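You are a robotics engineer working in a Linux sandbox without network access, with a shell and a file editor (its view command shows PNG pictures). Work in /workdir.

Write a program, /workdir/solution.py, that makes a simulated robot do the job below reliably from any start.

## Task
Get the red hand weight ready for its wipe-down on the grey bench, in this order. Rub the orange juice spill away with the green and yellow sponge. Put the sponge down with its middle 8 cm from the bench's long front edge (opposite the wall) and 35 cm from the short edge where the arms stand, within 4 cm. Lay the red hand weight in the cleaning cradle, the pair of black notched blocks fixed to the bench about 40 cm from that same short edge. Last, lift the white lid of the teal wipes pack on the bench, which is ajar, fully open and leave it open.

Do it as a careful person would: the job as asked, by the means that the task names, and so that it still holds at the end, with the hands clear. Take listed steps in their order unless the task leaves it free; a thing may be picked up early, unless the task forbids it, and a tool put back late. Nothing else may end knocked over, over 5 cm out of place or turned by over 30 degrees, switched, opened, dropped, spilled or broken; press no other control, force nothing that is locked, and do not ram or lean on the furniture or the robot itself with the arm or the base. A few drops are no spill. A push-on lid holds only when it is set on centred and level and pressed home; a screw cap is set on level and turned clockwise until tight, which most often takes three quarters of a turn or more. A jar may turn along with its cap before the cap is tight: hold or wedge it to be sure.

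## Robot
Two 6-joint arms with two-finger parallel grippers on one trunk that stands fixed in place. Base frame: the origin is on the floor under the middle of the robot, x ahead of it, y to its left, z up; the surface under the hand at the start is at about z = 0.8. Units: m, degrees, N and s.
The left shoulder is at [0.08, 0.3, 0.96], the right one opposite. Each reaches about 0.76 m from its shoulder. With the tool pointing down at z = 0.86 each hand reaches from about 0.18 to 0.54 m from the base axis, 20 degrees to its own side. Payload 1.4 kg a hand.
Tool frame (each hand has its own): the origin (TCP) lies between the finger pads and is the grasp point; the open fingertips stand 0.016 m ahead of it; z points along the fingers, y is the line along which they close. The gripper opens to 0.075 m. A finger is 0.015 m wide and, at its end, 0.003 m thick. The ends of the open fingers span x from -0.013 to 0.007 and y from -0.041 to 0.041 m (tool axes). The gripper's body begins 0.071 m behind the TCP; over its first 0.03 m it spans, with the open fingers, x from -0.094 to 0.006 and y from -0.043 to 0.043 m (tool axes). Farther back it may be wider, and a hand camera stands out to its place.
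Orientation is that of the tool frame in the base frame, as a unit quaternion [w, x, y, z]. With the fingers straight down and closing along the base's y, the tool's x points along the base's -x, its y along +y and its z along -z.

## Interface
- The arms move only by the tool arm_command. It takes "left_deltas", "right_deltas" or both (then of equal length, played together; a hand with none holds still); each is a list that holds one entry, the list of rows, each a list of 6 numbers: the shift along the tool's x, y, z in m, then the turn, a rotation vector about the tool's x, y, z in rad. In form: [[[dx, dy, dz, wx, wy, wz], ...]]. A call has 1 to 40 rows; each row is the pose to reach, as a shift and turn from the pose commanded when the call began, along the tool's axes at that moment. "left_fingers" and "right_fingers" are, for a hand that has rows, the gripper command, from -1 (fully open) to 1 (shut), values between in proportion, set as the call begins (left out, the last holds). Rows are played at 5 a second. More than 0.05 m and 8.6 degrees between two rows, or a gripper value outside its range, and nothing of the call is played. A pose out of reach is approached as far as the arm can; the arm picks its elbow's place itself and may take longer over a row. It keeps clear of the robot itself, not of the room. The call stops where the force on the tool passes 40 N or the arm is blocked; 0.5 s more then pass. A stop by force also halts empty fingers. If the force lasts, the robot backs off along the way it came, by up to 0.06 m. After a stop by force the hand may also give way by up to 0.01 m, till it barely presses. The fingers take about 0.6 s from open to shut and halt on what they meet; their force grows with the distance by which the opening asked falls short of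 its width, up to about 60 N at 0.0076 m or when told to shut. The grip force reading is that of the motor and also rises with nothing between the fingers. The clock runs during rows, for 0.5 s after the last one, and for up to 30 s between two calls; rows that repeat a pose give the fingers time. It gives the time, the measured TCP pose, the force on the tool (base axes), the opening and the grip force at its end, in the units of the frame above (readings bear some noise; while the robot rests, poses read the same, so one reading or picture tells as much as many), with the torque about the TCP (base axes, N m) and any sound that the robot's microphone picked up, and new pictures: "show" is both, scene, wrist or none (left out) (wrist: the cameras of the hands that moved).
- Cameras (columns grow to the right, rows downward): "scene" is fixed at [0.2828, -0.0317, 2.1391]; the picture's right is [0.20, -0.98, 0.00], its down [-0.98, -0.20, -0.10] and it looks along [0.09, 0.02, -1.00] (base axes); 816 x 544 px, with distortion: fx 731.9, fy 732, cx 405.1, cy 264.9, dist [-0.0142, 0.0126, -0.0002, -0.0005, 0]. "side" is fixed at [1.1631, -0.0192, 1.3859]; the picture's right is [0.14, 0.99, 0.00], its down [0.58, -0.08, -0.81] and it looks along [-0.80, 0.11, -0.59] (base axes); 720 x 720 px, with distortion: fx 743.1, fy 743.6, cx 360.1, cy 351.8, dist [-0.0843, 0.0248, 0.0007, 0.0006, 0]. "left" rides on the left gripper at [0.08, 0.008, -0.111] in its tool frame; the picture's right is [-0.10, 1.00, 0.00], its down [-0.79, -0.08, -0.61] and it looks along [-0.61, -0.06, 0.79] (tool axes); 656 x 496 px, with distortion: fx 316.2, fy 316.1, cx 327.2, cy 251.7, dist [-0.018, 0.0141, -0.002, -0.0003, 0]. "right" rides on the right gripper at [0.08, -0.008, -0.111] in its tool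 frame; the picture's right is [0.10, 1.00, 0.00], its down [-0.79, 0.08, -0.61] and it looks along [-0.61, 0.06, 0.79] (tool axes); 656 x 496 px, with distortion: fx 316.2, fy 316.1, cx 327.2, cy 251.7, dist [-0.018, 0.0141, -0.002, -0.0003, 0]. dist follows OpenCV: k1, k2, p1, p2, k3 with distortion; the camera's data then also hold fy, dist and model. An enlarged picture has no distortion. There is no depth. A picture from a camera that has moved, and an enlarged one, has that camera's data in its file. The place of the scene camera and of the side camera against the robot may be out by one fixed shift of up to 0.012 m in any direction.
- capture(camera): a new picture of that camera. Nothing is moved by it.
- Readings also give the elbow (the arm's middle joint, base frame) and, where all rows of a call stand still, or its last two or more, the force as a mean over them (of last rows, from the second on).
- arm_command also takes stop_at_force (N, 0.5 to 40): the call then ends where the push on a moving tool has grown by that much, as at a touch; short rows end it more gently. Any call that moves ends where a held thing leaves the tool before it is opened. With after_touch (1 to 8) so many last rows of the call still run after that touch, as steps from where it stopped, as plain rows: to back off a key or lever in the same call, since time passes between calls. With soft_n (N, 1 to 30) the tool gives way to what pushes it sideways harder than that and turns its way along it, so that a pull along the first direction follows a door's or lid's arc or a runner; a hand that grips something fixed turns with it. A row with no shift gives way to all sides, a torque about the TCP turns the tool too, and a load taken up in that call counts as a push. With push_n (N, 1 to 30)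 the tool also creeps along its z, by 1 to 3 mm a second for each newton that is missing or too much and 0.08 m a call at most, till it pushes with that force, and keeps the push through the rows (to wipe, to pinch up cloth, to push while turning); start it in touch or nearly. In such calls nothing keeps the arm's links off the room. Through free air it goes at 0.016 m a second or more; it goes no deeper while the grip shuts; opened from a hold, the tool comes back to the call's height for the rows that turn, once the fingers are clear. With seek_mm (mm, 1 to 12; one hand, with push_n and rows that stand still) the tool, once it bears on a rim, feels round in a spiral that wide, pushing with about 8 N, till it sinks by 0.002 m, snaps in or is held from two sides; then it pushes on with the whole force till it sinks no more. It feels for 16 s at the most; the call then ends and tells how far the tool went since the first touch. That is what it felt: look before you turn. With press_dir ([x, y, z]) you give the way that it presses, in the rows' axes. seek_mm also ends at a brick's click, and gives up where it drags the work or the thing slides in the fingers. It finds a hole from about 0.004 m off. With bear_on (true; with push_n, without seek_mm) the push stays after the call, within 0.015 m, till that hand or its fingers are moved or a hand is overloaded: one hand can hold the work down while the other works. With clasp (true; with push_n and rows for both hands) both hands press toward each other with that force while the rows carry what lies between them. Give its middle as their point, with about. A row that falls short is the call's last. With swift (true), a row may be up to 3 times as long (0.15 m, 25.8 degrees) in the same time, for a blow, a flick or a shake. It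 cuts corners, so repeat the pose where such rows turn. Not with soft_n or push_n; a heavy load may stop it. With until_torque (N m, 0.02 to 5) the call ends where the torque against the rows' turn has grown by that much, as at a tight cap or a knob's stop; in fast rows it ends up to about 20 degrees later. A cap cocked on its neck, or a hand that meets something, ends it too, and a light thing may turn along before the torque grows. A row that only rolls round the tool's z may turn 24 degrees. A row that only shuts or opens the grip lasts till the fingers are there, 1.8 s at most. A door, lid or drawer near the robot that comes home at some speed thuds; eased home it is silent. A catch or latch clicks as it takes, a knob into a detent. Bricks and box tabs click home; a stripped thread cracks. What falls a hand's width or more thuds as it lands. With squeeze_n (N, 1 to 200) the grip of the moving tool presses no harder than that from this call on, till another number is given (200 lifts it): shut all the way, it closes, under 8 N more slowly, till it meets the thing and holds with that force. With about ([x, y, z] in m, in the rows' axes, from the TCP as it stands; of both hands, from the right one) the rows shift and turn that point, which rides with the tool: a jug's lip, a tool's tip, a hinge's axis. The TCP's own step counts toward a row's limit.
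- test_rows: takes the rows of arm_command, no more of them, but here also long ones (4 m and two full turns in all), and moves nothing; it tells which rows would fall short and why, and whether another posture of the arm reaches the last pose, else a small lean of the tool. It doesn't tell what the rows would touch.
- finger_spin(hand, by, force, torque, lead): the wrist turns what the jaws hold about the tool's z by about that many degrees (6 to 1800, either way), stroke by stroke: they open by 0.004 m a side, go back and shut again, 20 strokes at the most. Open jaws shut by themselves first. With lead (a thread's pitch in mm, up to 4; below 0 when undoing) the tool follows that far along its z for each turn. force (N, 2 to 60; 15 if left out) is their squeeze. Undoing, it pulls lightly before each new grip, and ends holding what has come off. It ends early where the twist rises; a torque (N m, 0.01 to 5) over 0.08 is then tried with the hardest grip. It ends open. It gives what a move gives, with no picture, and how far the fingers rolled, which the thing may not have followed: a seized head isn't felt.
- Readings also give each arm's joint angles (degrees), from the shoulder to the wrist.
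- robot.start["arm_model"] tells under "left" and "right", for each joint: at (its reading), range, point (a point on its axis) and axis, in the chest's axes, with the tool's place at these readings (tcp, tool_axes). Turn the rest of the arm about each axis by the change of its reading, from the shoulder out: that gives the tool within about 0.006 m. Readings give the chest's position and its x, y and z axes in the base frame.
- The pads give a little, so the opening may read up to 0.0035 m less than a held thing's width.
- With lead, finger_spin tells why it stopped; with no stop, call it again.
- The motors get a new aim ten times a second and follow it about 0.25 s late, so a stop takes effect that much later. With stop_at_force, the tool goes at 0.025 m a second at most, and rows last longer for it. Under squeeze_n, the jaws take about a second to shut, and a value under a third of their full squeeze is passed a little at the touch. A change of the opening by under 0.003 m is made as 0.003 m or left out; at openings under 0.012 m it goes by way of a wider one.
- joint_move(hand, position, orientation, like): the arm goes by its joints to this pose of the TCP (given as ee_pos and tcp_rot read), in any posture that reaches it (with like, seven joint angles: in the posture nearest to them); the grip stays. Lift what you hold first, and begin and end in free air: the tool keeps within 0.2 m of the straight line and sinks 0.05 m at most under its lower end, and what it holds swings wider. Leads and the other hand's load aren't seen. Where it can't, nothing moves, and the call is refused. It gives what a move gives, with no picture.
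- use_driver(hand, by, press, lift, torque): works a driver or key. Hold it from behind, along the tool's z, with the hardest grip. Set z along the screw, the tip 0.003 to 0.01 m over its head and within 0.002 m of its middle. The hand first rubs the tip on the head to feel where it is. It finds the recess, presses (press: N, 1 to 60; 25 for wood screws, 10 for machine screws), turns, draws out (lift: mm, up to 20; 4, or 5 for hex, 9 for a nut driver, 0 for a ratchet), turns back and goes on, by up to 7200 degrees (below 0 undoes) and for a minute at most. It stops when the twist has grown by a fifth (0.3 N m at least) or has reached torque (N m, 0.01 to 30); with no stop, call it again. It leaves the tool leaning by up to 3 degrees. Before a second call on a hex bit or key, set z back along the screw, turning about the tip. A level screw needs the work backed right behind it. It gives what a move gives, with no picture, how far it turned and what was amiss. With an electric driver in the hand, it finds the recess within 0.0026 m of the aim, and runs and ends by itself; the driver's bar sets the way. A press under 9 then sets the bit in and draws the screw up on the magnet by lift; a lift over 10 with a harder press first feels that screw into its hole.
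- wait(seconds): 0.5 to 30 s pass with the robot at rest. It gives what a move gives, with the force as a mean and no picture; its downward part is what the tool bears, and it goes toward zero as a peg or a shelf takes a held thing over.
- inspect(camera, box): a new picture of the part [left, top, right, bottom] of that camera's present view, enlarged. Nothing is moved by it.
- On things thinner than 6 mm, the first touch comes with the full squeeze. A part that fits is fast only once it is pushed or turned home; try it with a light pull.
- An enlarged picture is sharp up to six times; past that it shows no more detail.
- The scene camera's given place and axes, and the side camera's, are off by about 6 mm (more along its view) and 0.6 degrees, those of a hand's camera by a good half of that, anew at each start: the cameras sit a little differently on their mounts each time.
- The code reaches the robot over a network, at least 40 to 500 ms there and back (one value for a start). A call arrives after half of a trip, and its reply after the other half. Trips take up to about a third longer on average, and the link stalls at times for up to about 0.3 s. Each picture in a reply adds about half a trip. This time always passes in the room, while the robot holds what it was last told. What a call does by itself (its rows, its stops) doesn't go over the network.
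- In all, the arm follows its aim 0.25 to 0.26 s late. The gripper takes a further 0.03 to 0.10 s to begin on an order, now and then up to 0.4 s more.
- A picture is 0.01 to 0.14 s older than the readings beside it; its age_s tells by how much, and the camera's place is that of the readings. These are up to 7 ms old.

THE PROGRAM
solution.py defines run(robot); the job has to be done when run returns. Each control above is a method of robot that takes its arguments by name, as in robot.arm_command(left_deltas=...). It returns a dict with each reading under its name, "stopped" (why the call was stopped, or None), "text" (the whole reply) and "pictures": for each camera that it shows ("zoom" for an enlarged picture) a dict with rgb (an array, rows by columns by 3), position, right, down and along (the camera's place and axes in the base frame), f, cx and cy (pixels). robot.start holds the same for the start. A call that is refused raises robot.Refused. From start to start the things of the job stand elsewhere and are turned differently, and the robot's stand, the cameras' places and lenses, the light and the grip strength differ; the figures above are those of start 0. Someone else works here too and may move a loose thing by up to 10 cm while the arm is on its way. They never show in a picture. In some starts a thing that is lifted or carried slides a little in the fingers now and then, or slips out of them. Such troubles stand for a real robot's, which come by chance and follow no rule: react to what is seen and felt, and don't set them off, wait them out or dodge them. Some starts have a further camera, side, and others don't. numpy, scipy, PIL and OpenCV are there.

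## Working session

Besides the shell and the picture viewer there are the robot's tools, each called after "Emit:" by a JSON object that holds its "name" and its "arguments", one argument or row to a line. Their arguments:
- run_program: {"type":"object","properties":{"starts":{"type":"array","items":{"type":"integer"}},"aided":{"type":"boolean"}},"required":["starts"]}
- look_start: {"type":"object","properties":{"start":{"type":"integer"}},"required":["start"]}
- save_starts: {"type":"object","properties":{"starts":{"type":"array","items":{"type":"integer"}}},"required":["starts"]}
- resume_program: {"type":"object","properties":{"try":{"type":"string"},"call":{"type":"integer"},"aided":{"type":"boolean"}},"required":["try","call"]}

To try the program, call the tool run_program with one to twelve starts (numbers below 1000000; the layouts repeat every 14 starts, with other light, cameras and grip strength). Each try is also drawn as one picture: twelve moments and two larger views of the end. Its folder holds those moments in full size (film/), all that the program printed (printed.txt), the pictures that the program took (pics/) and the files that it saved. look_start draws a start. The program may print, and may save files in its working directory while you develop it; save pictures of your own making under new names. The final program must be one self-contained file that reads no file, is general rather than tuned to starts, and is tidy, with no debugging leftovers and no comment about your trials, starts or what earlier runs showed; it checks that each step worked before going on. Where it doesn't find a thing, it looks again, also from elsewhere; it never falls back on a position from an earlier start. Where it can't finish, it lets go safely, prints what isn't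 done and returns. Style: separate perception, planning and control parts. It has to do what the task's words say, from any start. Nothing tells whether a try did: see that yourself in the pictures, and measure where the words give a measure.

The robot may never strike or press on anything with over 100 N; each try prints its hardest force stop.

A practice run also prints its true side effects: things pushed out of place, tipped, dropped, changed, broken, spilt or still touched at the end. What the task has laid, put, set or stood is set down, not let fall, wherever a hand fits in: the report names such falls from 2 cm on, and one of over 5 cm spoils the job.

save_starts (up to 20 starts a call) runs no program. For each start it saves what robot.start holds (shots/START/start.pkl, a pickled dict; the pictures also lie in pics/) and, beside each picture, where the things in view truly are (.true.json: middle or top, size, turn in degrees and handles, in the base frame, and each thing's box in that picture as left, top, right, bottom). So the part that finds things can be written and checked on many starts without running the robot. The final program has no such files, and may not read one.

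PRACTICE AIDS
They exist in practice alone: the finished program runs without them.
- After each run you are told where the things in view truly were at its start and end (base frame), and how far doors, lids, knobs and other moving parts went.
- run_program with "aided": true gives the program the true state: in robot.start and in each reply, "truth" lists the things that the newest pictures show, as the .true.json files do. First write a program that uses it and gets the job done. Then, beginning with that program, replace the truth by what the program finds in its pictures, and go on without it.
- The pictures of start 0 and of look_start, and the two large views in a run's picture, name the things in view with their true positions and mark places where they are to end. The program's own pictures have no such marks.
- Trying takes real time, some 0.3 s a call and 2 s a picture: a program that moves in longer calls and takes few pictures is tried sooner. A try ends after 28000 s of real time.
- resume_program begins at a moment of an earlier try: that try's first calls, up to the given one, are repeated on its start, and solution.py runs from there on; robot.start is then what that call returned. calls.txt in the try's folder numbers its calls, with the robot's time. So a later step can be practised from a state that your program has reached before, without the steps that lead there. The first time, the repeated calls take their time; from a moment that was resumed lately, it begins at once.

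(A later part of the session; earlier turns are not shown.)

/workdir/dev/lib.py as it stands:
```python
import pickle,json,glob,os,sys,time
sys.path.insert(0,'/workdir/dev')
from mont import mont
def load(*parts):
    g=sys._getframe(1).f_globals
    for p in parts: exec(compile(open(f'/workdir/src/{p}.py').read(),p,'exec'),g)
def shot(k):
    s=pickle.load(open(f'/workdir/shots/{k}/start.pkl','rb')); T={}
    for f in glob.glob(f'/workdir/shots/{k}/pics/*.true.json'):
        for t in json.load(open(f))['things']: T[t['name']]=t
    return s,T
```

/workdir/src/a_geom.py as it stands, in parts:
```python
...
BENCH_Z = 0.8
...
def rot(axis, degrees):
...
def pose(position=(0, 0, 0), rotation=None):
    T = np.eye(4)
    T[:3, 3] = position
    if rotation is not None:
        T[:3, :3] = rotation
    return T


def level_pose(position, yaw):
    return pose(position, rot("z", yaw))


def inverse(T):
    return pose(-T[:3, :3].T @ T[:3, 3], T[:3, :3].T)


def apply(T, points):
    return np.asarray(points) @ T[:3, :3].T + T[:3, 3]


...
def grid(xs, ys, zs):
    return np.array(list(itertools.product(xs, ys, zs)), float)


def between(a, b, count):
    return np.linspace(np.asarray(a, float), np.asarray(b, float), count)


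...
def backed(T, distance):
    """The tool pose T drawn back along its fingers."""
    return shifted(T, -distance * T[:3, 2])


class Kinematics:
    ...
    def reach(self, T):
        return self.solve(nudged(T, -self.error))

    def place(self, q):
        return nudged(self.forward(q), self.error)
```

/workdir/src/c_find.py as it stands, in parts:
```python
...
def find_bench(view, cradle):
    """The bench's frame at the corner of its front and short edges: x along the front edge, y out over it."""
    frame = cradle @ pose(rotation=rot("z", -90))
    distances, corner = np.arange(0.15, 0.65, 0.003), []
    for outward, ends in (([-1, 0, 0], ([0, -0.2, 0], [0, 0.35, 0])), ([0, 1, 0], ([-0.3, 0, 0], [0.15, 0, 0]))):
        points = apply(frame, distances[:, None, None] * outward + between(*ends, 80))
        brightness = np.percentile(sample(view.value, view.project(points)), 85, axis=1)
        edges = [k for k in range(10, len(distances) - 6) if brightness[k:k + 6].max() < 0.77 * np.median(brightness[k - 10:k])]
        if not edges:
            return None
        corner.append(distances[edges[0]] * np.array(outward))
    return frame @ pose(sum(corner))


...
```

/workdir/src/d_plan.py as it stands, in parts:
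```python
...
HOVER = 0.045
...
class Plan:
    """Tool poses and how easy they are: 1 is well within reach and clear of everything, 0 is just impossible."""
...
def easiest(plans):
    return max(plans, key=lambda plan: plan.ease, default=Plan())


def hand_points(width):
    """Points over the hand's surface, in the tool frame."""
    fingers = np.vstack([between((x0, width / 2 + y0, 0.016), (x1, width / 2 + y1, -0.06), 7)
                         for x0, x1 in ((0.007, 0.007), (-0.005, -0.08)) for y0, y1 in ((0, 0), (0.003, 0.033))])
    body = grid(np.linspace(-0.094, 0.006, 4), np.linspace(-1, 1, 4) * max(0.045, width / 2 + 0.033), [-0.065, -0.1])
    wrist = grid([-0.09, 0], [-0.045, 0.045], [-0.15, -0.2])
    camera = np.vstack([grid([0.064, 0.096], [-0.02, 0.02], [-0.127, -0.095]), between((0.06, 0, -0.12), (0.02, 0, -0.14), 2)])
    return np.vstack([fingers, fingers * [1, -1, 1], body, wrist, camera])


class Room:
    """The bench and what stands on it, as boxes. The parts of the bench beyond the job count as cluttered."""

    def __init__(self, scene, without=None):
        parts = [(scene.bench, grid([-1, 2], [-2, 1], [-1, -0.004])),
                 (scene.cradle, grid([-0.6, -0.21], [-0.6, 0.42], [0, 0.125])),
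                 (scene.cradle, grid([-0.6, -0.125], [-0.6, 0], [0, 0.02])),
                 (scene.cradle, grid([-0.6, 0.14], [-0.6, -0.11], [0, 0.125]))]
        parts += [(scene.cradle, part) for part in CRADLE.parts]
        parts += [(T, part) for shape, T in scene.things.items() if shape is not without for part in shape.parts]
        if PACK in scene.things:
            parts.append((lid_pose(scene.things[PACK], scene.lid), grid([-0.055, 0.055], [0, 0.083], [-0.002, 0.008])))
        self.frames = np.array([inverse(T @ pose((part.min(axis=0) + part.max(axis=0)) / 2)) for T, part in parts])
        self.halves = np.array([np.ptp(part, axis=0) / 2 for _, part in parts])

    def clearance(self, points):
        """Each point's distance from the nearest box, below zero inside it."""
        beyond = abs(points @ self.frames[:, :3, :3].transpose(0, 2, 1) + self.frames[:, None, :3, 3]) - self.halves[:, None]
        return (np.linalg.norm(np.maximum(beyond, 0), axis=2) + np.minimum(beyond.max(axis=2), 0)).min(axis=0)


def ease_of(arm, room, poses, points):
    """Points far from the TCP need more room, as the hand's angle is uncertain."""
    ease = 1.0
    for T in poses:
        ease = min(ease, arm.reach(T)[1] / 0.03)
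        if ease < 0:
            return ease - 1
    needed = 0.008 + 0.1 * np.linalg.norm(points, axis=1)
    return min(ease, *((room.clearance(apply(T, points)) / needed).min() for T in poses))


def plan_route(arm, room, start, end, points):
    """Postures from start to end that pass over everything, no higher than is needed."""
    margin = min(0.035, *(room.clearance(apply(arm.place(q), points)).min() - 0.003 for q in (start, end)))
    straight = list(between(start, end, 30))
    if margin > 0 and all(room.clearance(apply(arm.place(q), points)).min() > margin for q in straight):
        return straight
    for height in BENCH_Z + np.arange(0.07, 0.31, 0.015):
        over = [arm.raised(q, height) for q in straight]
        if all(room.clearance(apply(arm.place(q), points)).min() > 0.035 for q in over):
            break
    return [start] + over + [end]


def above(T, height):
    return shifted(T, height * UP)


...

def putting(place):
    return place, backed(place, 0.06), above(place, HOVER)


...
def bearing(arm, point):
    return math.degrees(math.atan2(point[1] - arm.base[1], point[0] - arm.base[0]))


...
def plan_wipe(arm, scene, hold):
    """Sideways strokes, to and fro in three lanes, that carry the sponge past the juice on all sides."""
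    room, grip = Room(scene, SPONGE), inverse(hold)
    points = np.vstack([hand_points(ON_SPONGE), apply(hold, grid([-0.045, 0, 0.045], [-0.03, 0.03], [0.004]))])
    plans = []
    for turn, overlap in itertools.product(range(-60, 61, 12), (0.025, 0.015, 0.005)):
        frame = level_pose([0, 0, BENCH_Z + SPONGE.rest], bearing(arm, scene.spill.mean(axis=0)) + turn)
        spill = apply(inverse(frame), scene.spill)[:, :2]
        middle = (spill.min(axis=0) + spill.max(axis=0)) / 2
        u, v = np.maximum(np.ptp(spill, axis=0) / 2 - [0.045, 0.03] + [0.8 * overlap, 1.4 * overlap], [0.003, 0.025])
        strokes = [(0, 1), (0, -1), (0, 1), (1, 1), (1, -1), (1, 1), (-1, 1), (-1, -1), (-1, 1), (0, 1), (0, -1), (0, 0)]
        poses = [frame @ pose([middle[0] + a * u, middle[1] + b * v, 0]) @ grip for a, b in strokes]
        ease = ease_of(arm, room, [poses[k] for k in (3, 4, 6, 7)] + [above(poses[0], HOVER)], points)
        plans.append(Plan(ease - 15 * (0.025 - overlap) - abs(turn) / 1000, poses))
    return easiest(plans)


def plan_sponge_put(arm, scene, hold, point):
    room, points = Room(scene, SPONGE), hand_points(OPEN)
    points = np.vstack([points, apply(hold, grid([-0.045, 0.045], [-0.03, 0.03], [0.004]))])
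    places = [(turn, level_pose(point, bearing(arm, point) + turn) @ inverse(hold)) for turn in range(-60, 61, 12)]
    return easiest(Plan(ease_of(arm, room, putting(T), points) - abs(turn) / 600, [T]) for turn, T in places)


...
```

View /workdir/dev/m1.png

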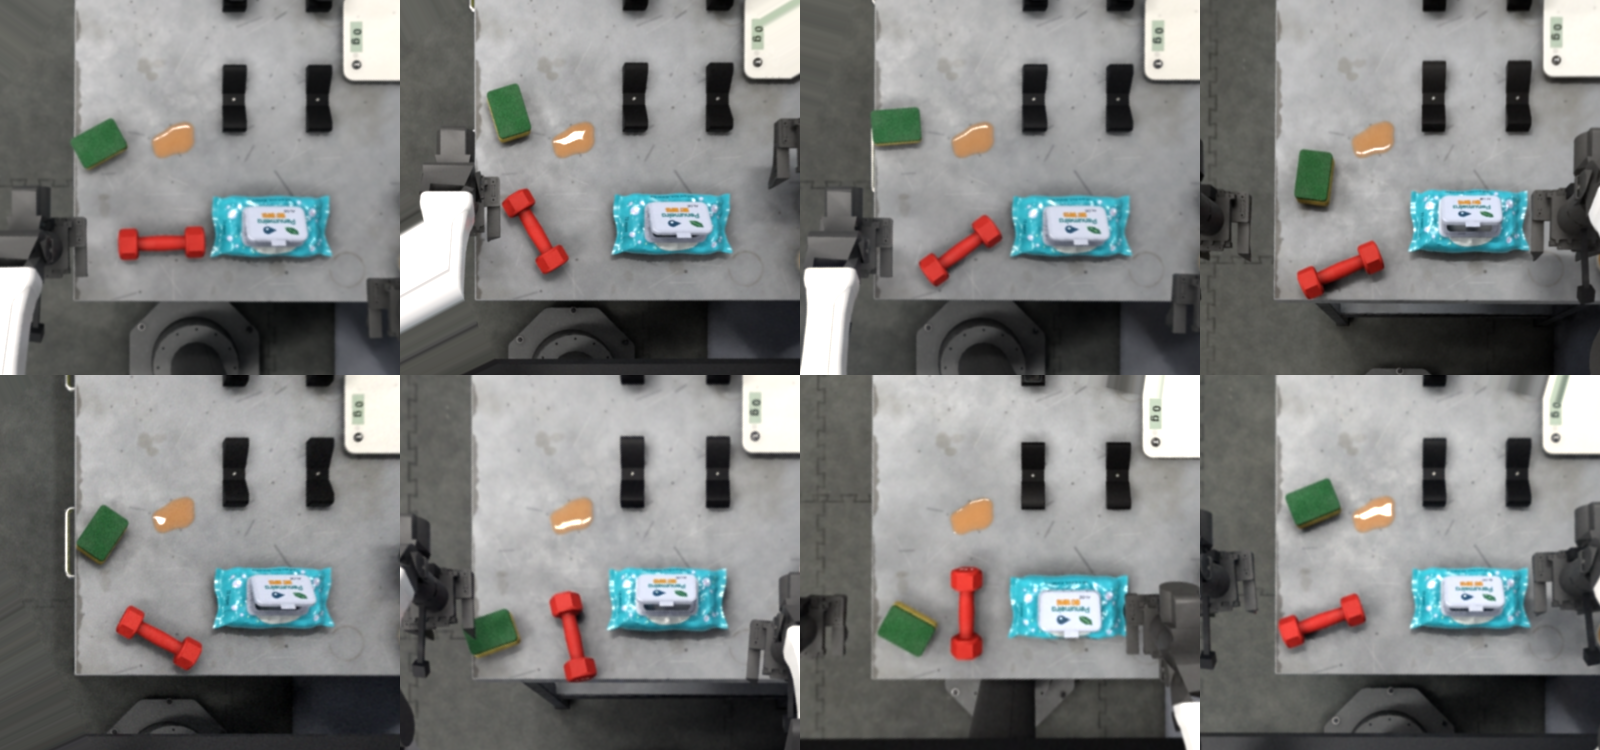

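```bash
cd /workdir; python3 - <<'EOF'
s=open('src/c_find.py').read()
s=s.replace("85, axis=1)","60, axis=1)").replace("[k for k in range(10, len(distances) - 6) if brightness[k:k + 6].max() < 0.77 * np.median(brightness[k - 10:k])]","[k for k in range(10, len(distances) - 10) if brightness[k:k + 10].max() < 0.72 < brightness[k - 10:k - 3].max()]")
open('src/c_find.py','w').write(s)
s=open('src/d_plan.py').read()
s=s.replace('''    camera = np.vstack([grid([0.064, 0.096], [-0.02, 0.02], [-0.127, -0.095]), between((0.06, 0, -0.12), (0.02, 0, -0.14), 2)])
''','''    camera = apply(pose([0.08, 0, -0.111], rot("y", -38)), grid([-0.013, 0.013], [-0.021, 0, 0.021], [-0.025, 0.003]))
''')
s=s.replace('''        parts = [(scene.bench, grid([-1, 2], [-2, 1], [-1, -0.004])),
                 (scene.cradle, grid([-0.6, -0.21]''','''        parts = [(scene.cradle, grid([-0.6, -0.21]''')
s=s.replace('"""The bench and what stands on it, as boxes.','"""What stands on the bench, as boxes.')
a=s.index('def ease_of'); b=s.index('def plan_route')
s=s[:a]+'''def ease_of(arm, room, poses, points):
    """Points far behind the fingertips need more room, as the hand's angle is uncertain; the tips may graze the bench."""
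    ease = 1.0
    for T in poses:
        ease = min(ease, arm.reach(T)[1] / 0.025)
        if ease < 0:
            return ease - 1
    behind = np.maximum(0.016 - points[:, 2], 0)
    for T in poses:
        placed = apply(T, points)
        gaps = np.minimum(room.clearance(placed), placed[:, 2] - BENCH_Z + np.maximum(0.006 - 0.1 * behind, 0))
        ease = min(ease, (gaps / (0.01 + 0.07 * behind)).min())
    return ease


'''+s[b:]
s=s.replace('''    margin = min(0.035, *(room.clearance(apply(arm.place(q), points)).min() - 0.003 for q in (start, end)))
    straight = list(between(start, end, 30))
    if margin > 0 and all(room.clearance(apply(arm.place(q), points)).min() > margin for q in straight):
        return straight
''','''
    def gap(postures):
        placed = np.vstack([apply(arm.place(q), points) for q in postures])
        return min(room.clearance(placed).min(), placed[:, 2].min() - BENCH_Z)

    straight = list(between(start, end, 30))
    margin = 0.035 if abs(end - start).max() > 25 else np.clip(gap([start, end]) - 0.003, 0.005, 0.035)
    if gap(straight) > margin:
        return straight
''')
s=s.replace("        if all(room.clearance(apply(arm.place(q), points)).min() > 0.035 for q in over):","        if gap(over) > 0.035:")
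s=s.replace('''def putting(place):
    return place, backed(place, 0.06), above(place, HOVER)
''','''def putting(place):
    return place, backed(place, 0.06), above(place, HOVER)
''')
s=s.replace('''    places = [(turn, level_pose(point, bearing(arm, point) + turn) @ inverse(hold)) for turn in range(-60, 61, 12)]
    return easiest(Plan(ease_of(arm, room, putting(T), points) - abs(turn) / 600, [T]) for turn, T in places)
''','''    plans = []
    for turn, short in itertools.product(range(-48, 49, 12), (0, 0.01)):
        T = level_pose(point, bearing(arm, point) + turn) @ pose([-short, 0, 0]) @ inverse(hold)
        plans.append(Plan(ease_of(arm, room, [T, above(T, HOVER)], points) - abs(turn) / 600 - 15 * short, [T]))
    return easiest(plans)
''')
open('src/d_plan.py','w').write(s)
EOF
python3 dev/tfind.py scene | cut -c1-52 | paste - - -; python3 dev/tfind.py side | cut -c1-52 | paste - - -; python3 dev/tplan.py
```

```text
0 off [-10.  12.] yaw 89.9 corner [-401.  406.] spon	1 off [5. 7.] yaw 90.3 corner [-401.  403.] sponge [	2 off [-17.   2.] yaw 90.1 corner [-403.  404.] spon
3 off [-13.  -0.] yaw 89.4 corner [-395.  406.] spon	4 off [16.  6.] yaw 90.6 corner [-403.  401.] sponge	5 off [-1. -0.] yaw 89.8 corner [-401.  406.] sponge
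6 off [  1. -21.] yaw 90.1 corner [-400.  404.] spon	7 off [ 5. -2.] yaw 90.0 corner [-402.  405.] sponge	8 off [ -5. -10.] yaw 90.7 corner [-404.  397.] spon
9 off [-4.  7.] yaw 90.1 corner [-409.  407.] sponge	10 off [5. 4.] yaw 90.0 corner [-396.  399.] sponge 	11 off [-3.  0.] yaw 90.2 corner [-400.  401.] spong
12 off [ 29. -14.] yaw 89.7 corner [-406.  413.] spo	13 off [ 1. -2.] yaw 90.1 corner [-400.  401.] spong	14 off [-3.  1.] yaw 90.1 corner [-400.  398.] spong
15 off [ -1. -11.] yaw 90.0 corner [-399.  402.] spo	16 off [10. 19.] yaw 90.1 corner [-406.  407.] spong	17 off [ 0. -1.] yaw 90.0 corner [-399.  402.] spong
18 off [-2.  1.] yaw 90.2 corner [-403.  404.] spong	19 off [-7. 17.] yaw 89.9 corner [-398.  406.] spong	
0 off [-2. -5.] yaw 90.2 corner [-433.  398.] sponge	1 off [ 5. -8.] yaw 90.1 corner [-402.  405.] sponge	2 off [ 4. -1.] yaw 89.7 corner [-397.  404.] sponge
3 off [-2.  2.] yaw 89.9 corner [-401.  415.] sponge	4 off [-6.  8.] yaw 90.5 corner [-429.  405.] sponge	5 off [-9. -4.] yaw 90.3 corner [-404.  403.] sponge
6 off [-1.  0.] yaw 89.7 corner [-394.  401.] sponge	7 off [11. -2.] yaw 90.2 corner [-400.  431.] sponge	8 off [-6.  6.] yaw 90.1 corner [-400.  401.] sponge
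9 off [-1. -5.] yaw 90.4 corner [-405.  405.] sponge	10 off [ 8. -8.] yaw 89.9 corner [-395.  415.] spong	11 off [-0. -7.] yaw 90.1 corner [-400.  413.] spong
12 off [1. 7.] yaw 89.9 corner [-401.  403.] sponge 	13 off [7. 5.] yaw 89.8 corner [-394.  404.] sponge 	14 off [-19.   1.] yaw 90.5 corner [-409.  401.] spo
15 no cradle	16 off [-5.  0.] yaw 90.0 corner [-405.  405.] spong	17 off [ 6. -7.] yaw 89.9 corner [-402.  432.] spong
18 off [ 2. -0.] yaw 89.9 corner [-398.  400.] spong	19 off [-14.   5.] yaw 90.3 corner [-407.  403.] spo	
0 tilts {25: 0.76, 30: 0.95, 35: 0.77, 40: 0.2}
   sponge 0.60 q[ -7  50  67  52 -24 -78] tilt 25 TURN 0.75 q[ 5 37 92 27  9 20] tilt 25 1.5s
   weight 0.60 q[54 57 60 31 24 62] tilt 39 t35 l18 put l-40 0.80 q[ 19  62  61  10 -22 -74] tilt 51 STAGE [0.4  0.17] 29 0.93 0.72 lid -0.15 1.6s
1 tilts {25: 0.77, 30: 0.99, 35: 0.85, 40: 0.96, 45: 0.96}
   sponge 0.90 q[ 3 39 90 26 17 33] tilt 30 0.7s
   weight 0.72 q[ 54  50  73  22 -14   1] tilt 37 t35 l12 put l-40 0.77 q[ 19  61  61  10 -22 -74] tilt 51 lid -0.15 0.2s
2 tilts {35: 0.22, 40: 0.18, 45: 0.2}
   sponge 0.07 q[ 3 61 53 43 40 56] tilt 45 TURN -0.34 q[-11  44  83  25 -21 -34] tilt 35 0.8s
   weight 0.50 q[ 50  56  60  38  -1 -45] tilt 27 t20 l-18 put l-50 0.55 q[ 18  68  53   7  -6 -79] tilt 53 STAGE [0.45 0.12] 22 0.88 0.64 lid -0.15 1.4s
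3 tilts {25: 0.16, 30: 0.85, 35: 0.68, 40: 0.81, 45: 0.81}
   sponge 0.76 q[-7 51 69 29  1  2] tilt 30 0.6s
   weight 0.78 q[ 49  46  80  21 -17  -4] tilt 37 t35 l12 put l-35 0.82 q[ 14  61  59  19 -26 -77] tilt 48 lid -0.15 0.2s
4 tilts {25: 0.16, 30: 0.65, 35: 0.68, 40: 0.68, 45: 0.64}
   sponge 0.49 q[ -9  60  53  38  -9 -25] tilt 30 TURN 0.25 q[ 5 62 51 56 44 74] tilt 45 1.3s
   weight 0.78 q[52 54 65 24  3 24] tilt 37 t35 l12 put l-35 0.82 q[ 14  61  59  19 -26 -77] tilt 48 lid -0.15 0.2s
5 tilts {35: 0.4, 45: 0.43}
   sponge 0.30 q[10 59 56 53 44 73] tilt 45 TURN 0.19 q[ -8  48  73  37 -13 -29] tilt 25 0.8s
   weight 0.31 q[59 64 48 37 29 77] tilt 42 t35 l24 put l-50 0.62 q[ 18  71  48   5 -20 -78] tilt 58 STAGE [0.45 0.17] 25 0.93 0.63 lid -0.15 1.4s
6 tilts {35: 0.15, 40: 0.66, 45: 0.84}
   sponge -2.20 q[ 4 81 14 69 43 80] tilt 46 TURN 0.37 q[-12  46  86   4 -12 -12] tilt 45 0.8s
   weight 0.63 q[ 51  56  59  45  -5 -75] tilt 21 t10 l-18 put l50 0.68 q[ 18  69  48  16  24 103] tilt 51 lid -0.15 0.2s
7 tilts {25: 0.16, 30: 0.85, 35: 0.85, 40: 0.98, 45: 0.98}
   sponge 0.67 q[-29  39  88  48 -30 -91] tilt 30 0.6s
   weight 0.75 q[ 50  55  62  41 -28 -38] tilt 35 t35 l6 put l-35 0.79 q[ 14  61  59  19 -26 -77] tilt 48 lid -0.15 0.2s
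8 tilts {40: 0.43, 45: 0.85}
   sponge 0.03 q[-13  36 100   3   8  -6] tilt 41 TURN -1.21 q[-3 58 55 70 35 95] tilt 35 0.7s
   weight 0.68 q[ 57  50  70  42   6 -58] tilt 19 t5 l-18 put l45 0.72 q[11 67 50 19 13 98] tilt 45 lid -0.15 0.2s
9 tilts {30: 0.32, 35: 0.43, 40: 0.32, 45: 0.29}
   sponge 0.23 q[-35  24 113  42 -35 -98] tilt 35 TURN 0.24 q[-16  14 125  26   3  13] tilt 15 1.3s
   weight 0.81 q[39 55 58 55 -6 40] tilt 13 t5 l12 put l35 0.86 q[ 12  60  58  29  12 100] tilt 35 lid -0.15 0.2s
10 tilts {35: 0.15}
   sponge -2.34 q[ 3 80 14 68 32 75] tilt 36 TURN -1.36 q[-10  55  64  28 -11 -16] tilt 35 0.6s
   weight none STAGE [0.45 0.17] 25 0.87 0.63 lid -0.15 1.3s
11 tilts {35: 0.4, 45: 0.43}
   sponge 0.20 q[-24  34 102  11 -10 -15] tilt 35 TURN -0.70 q[-16  45  77  55  15  79] tilt 15 0.6s
   weight none STAGE [0.45 0.17] 25 0.88 0.63 lid -0.15 1.6s
12 tilts {35: 0.15, 40: 0.2, 45: 0.78}
   sponge 0.64 q[  8  22 122  26  44  75] tilt 45 0.4s
   weight 0.65 q[49 39 93 13 12 37] tilt 37 t35 l12 put l-45 0.68 q[ 13  70  48  13 -25 -80] tilt 55 lid -0.15 0.2s
13 tilts {30: 0.31, 35: 0.46, 40: 0.83, 45: 0.98}
   sponge 0.85 q[-4 58 60 39 39 55] tilt 45 0.5s
   weight 0.73 q[ 50  48  76  27 -24 -57] tilt 37 t35 l-12 put l-35 0.77 q[  9  59  63  19 -30 -82] tilt 48 lid -0.15 0.2s
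```

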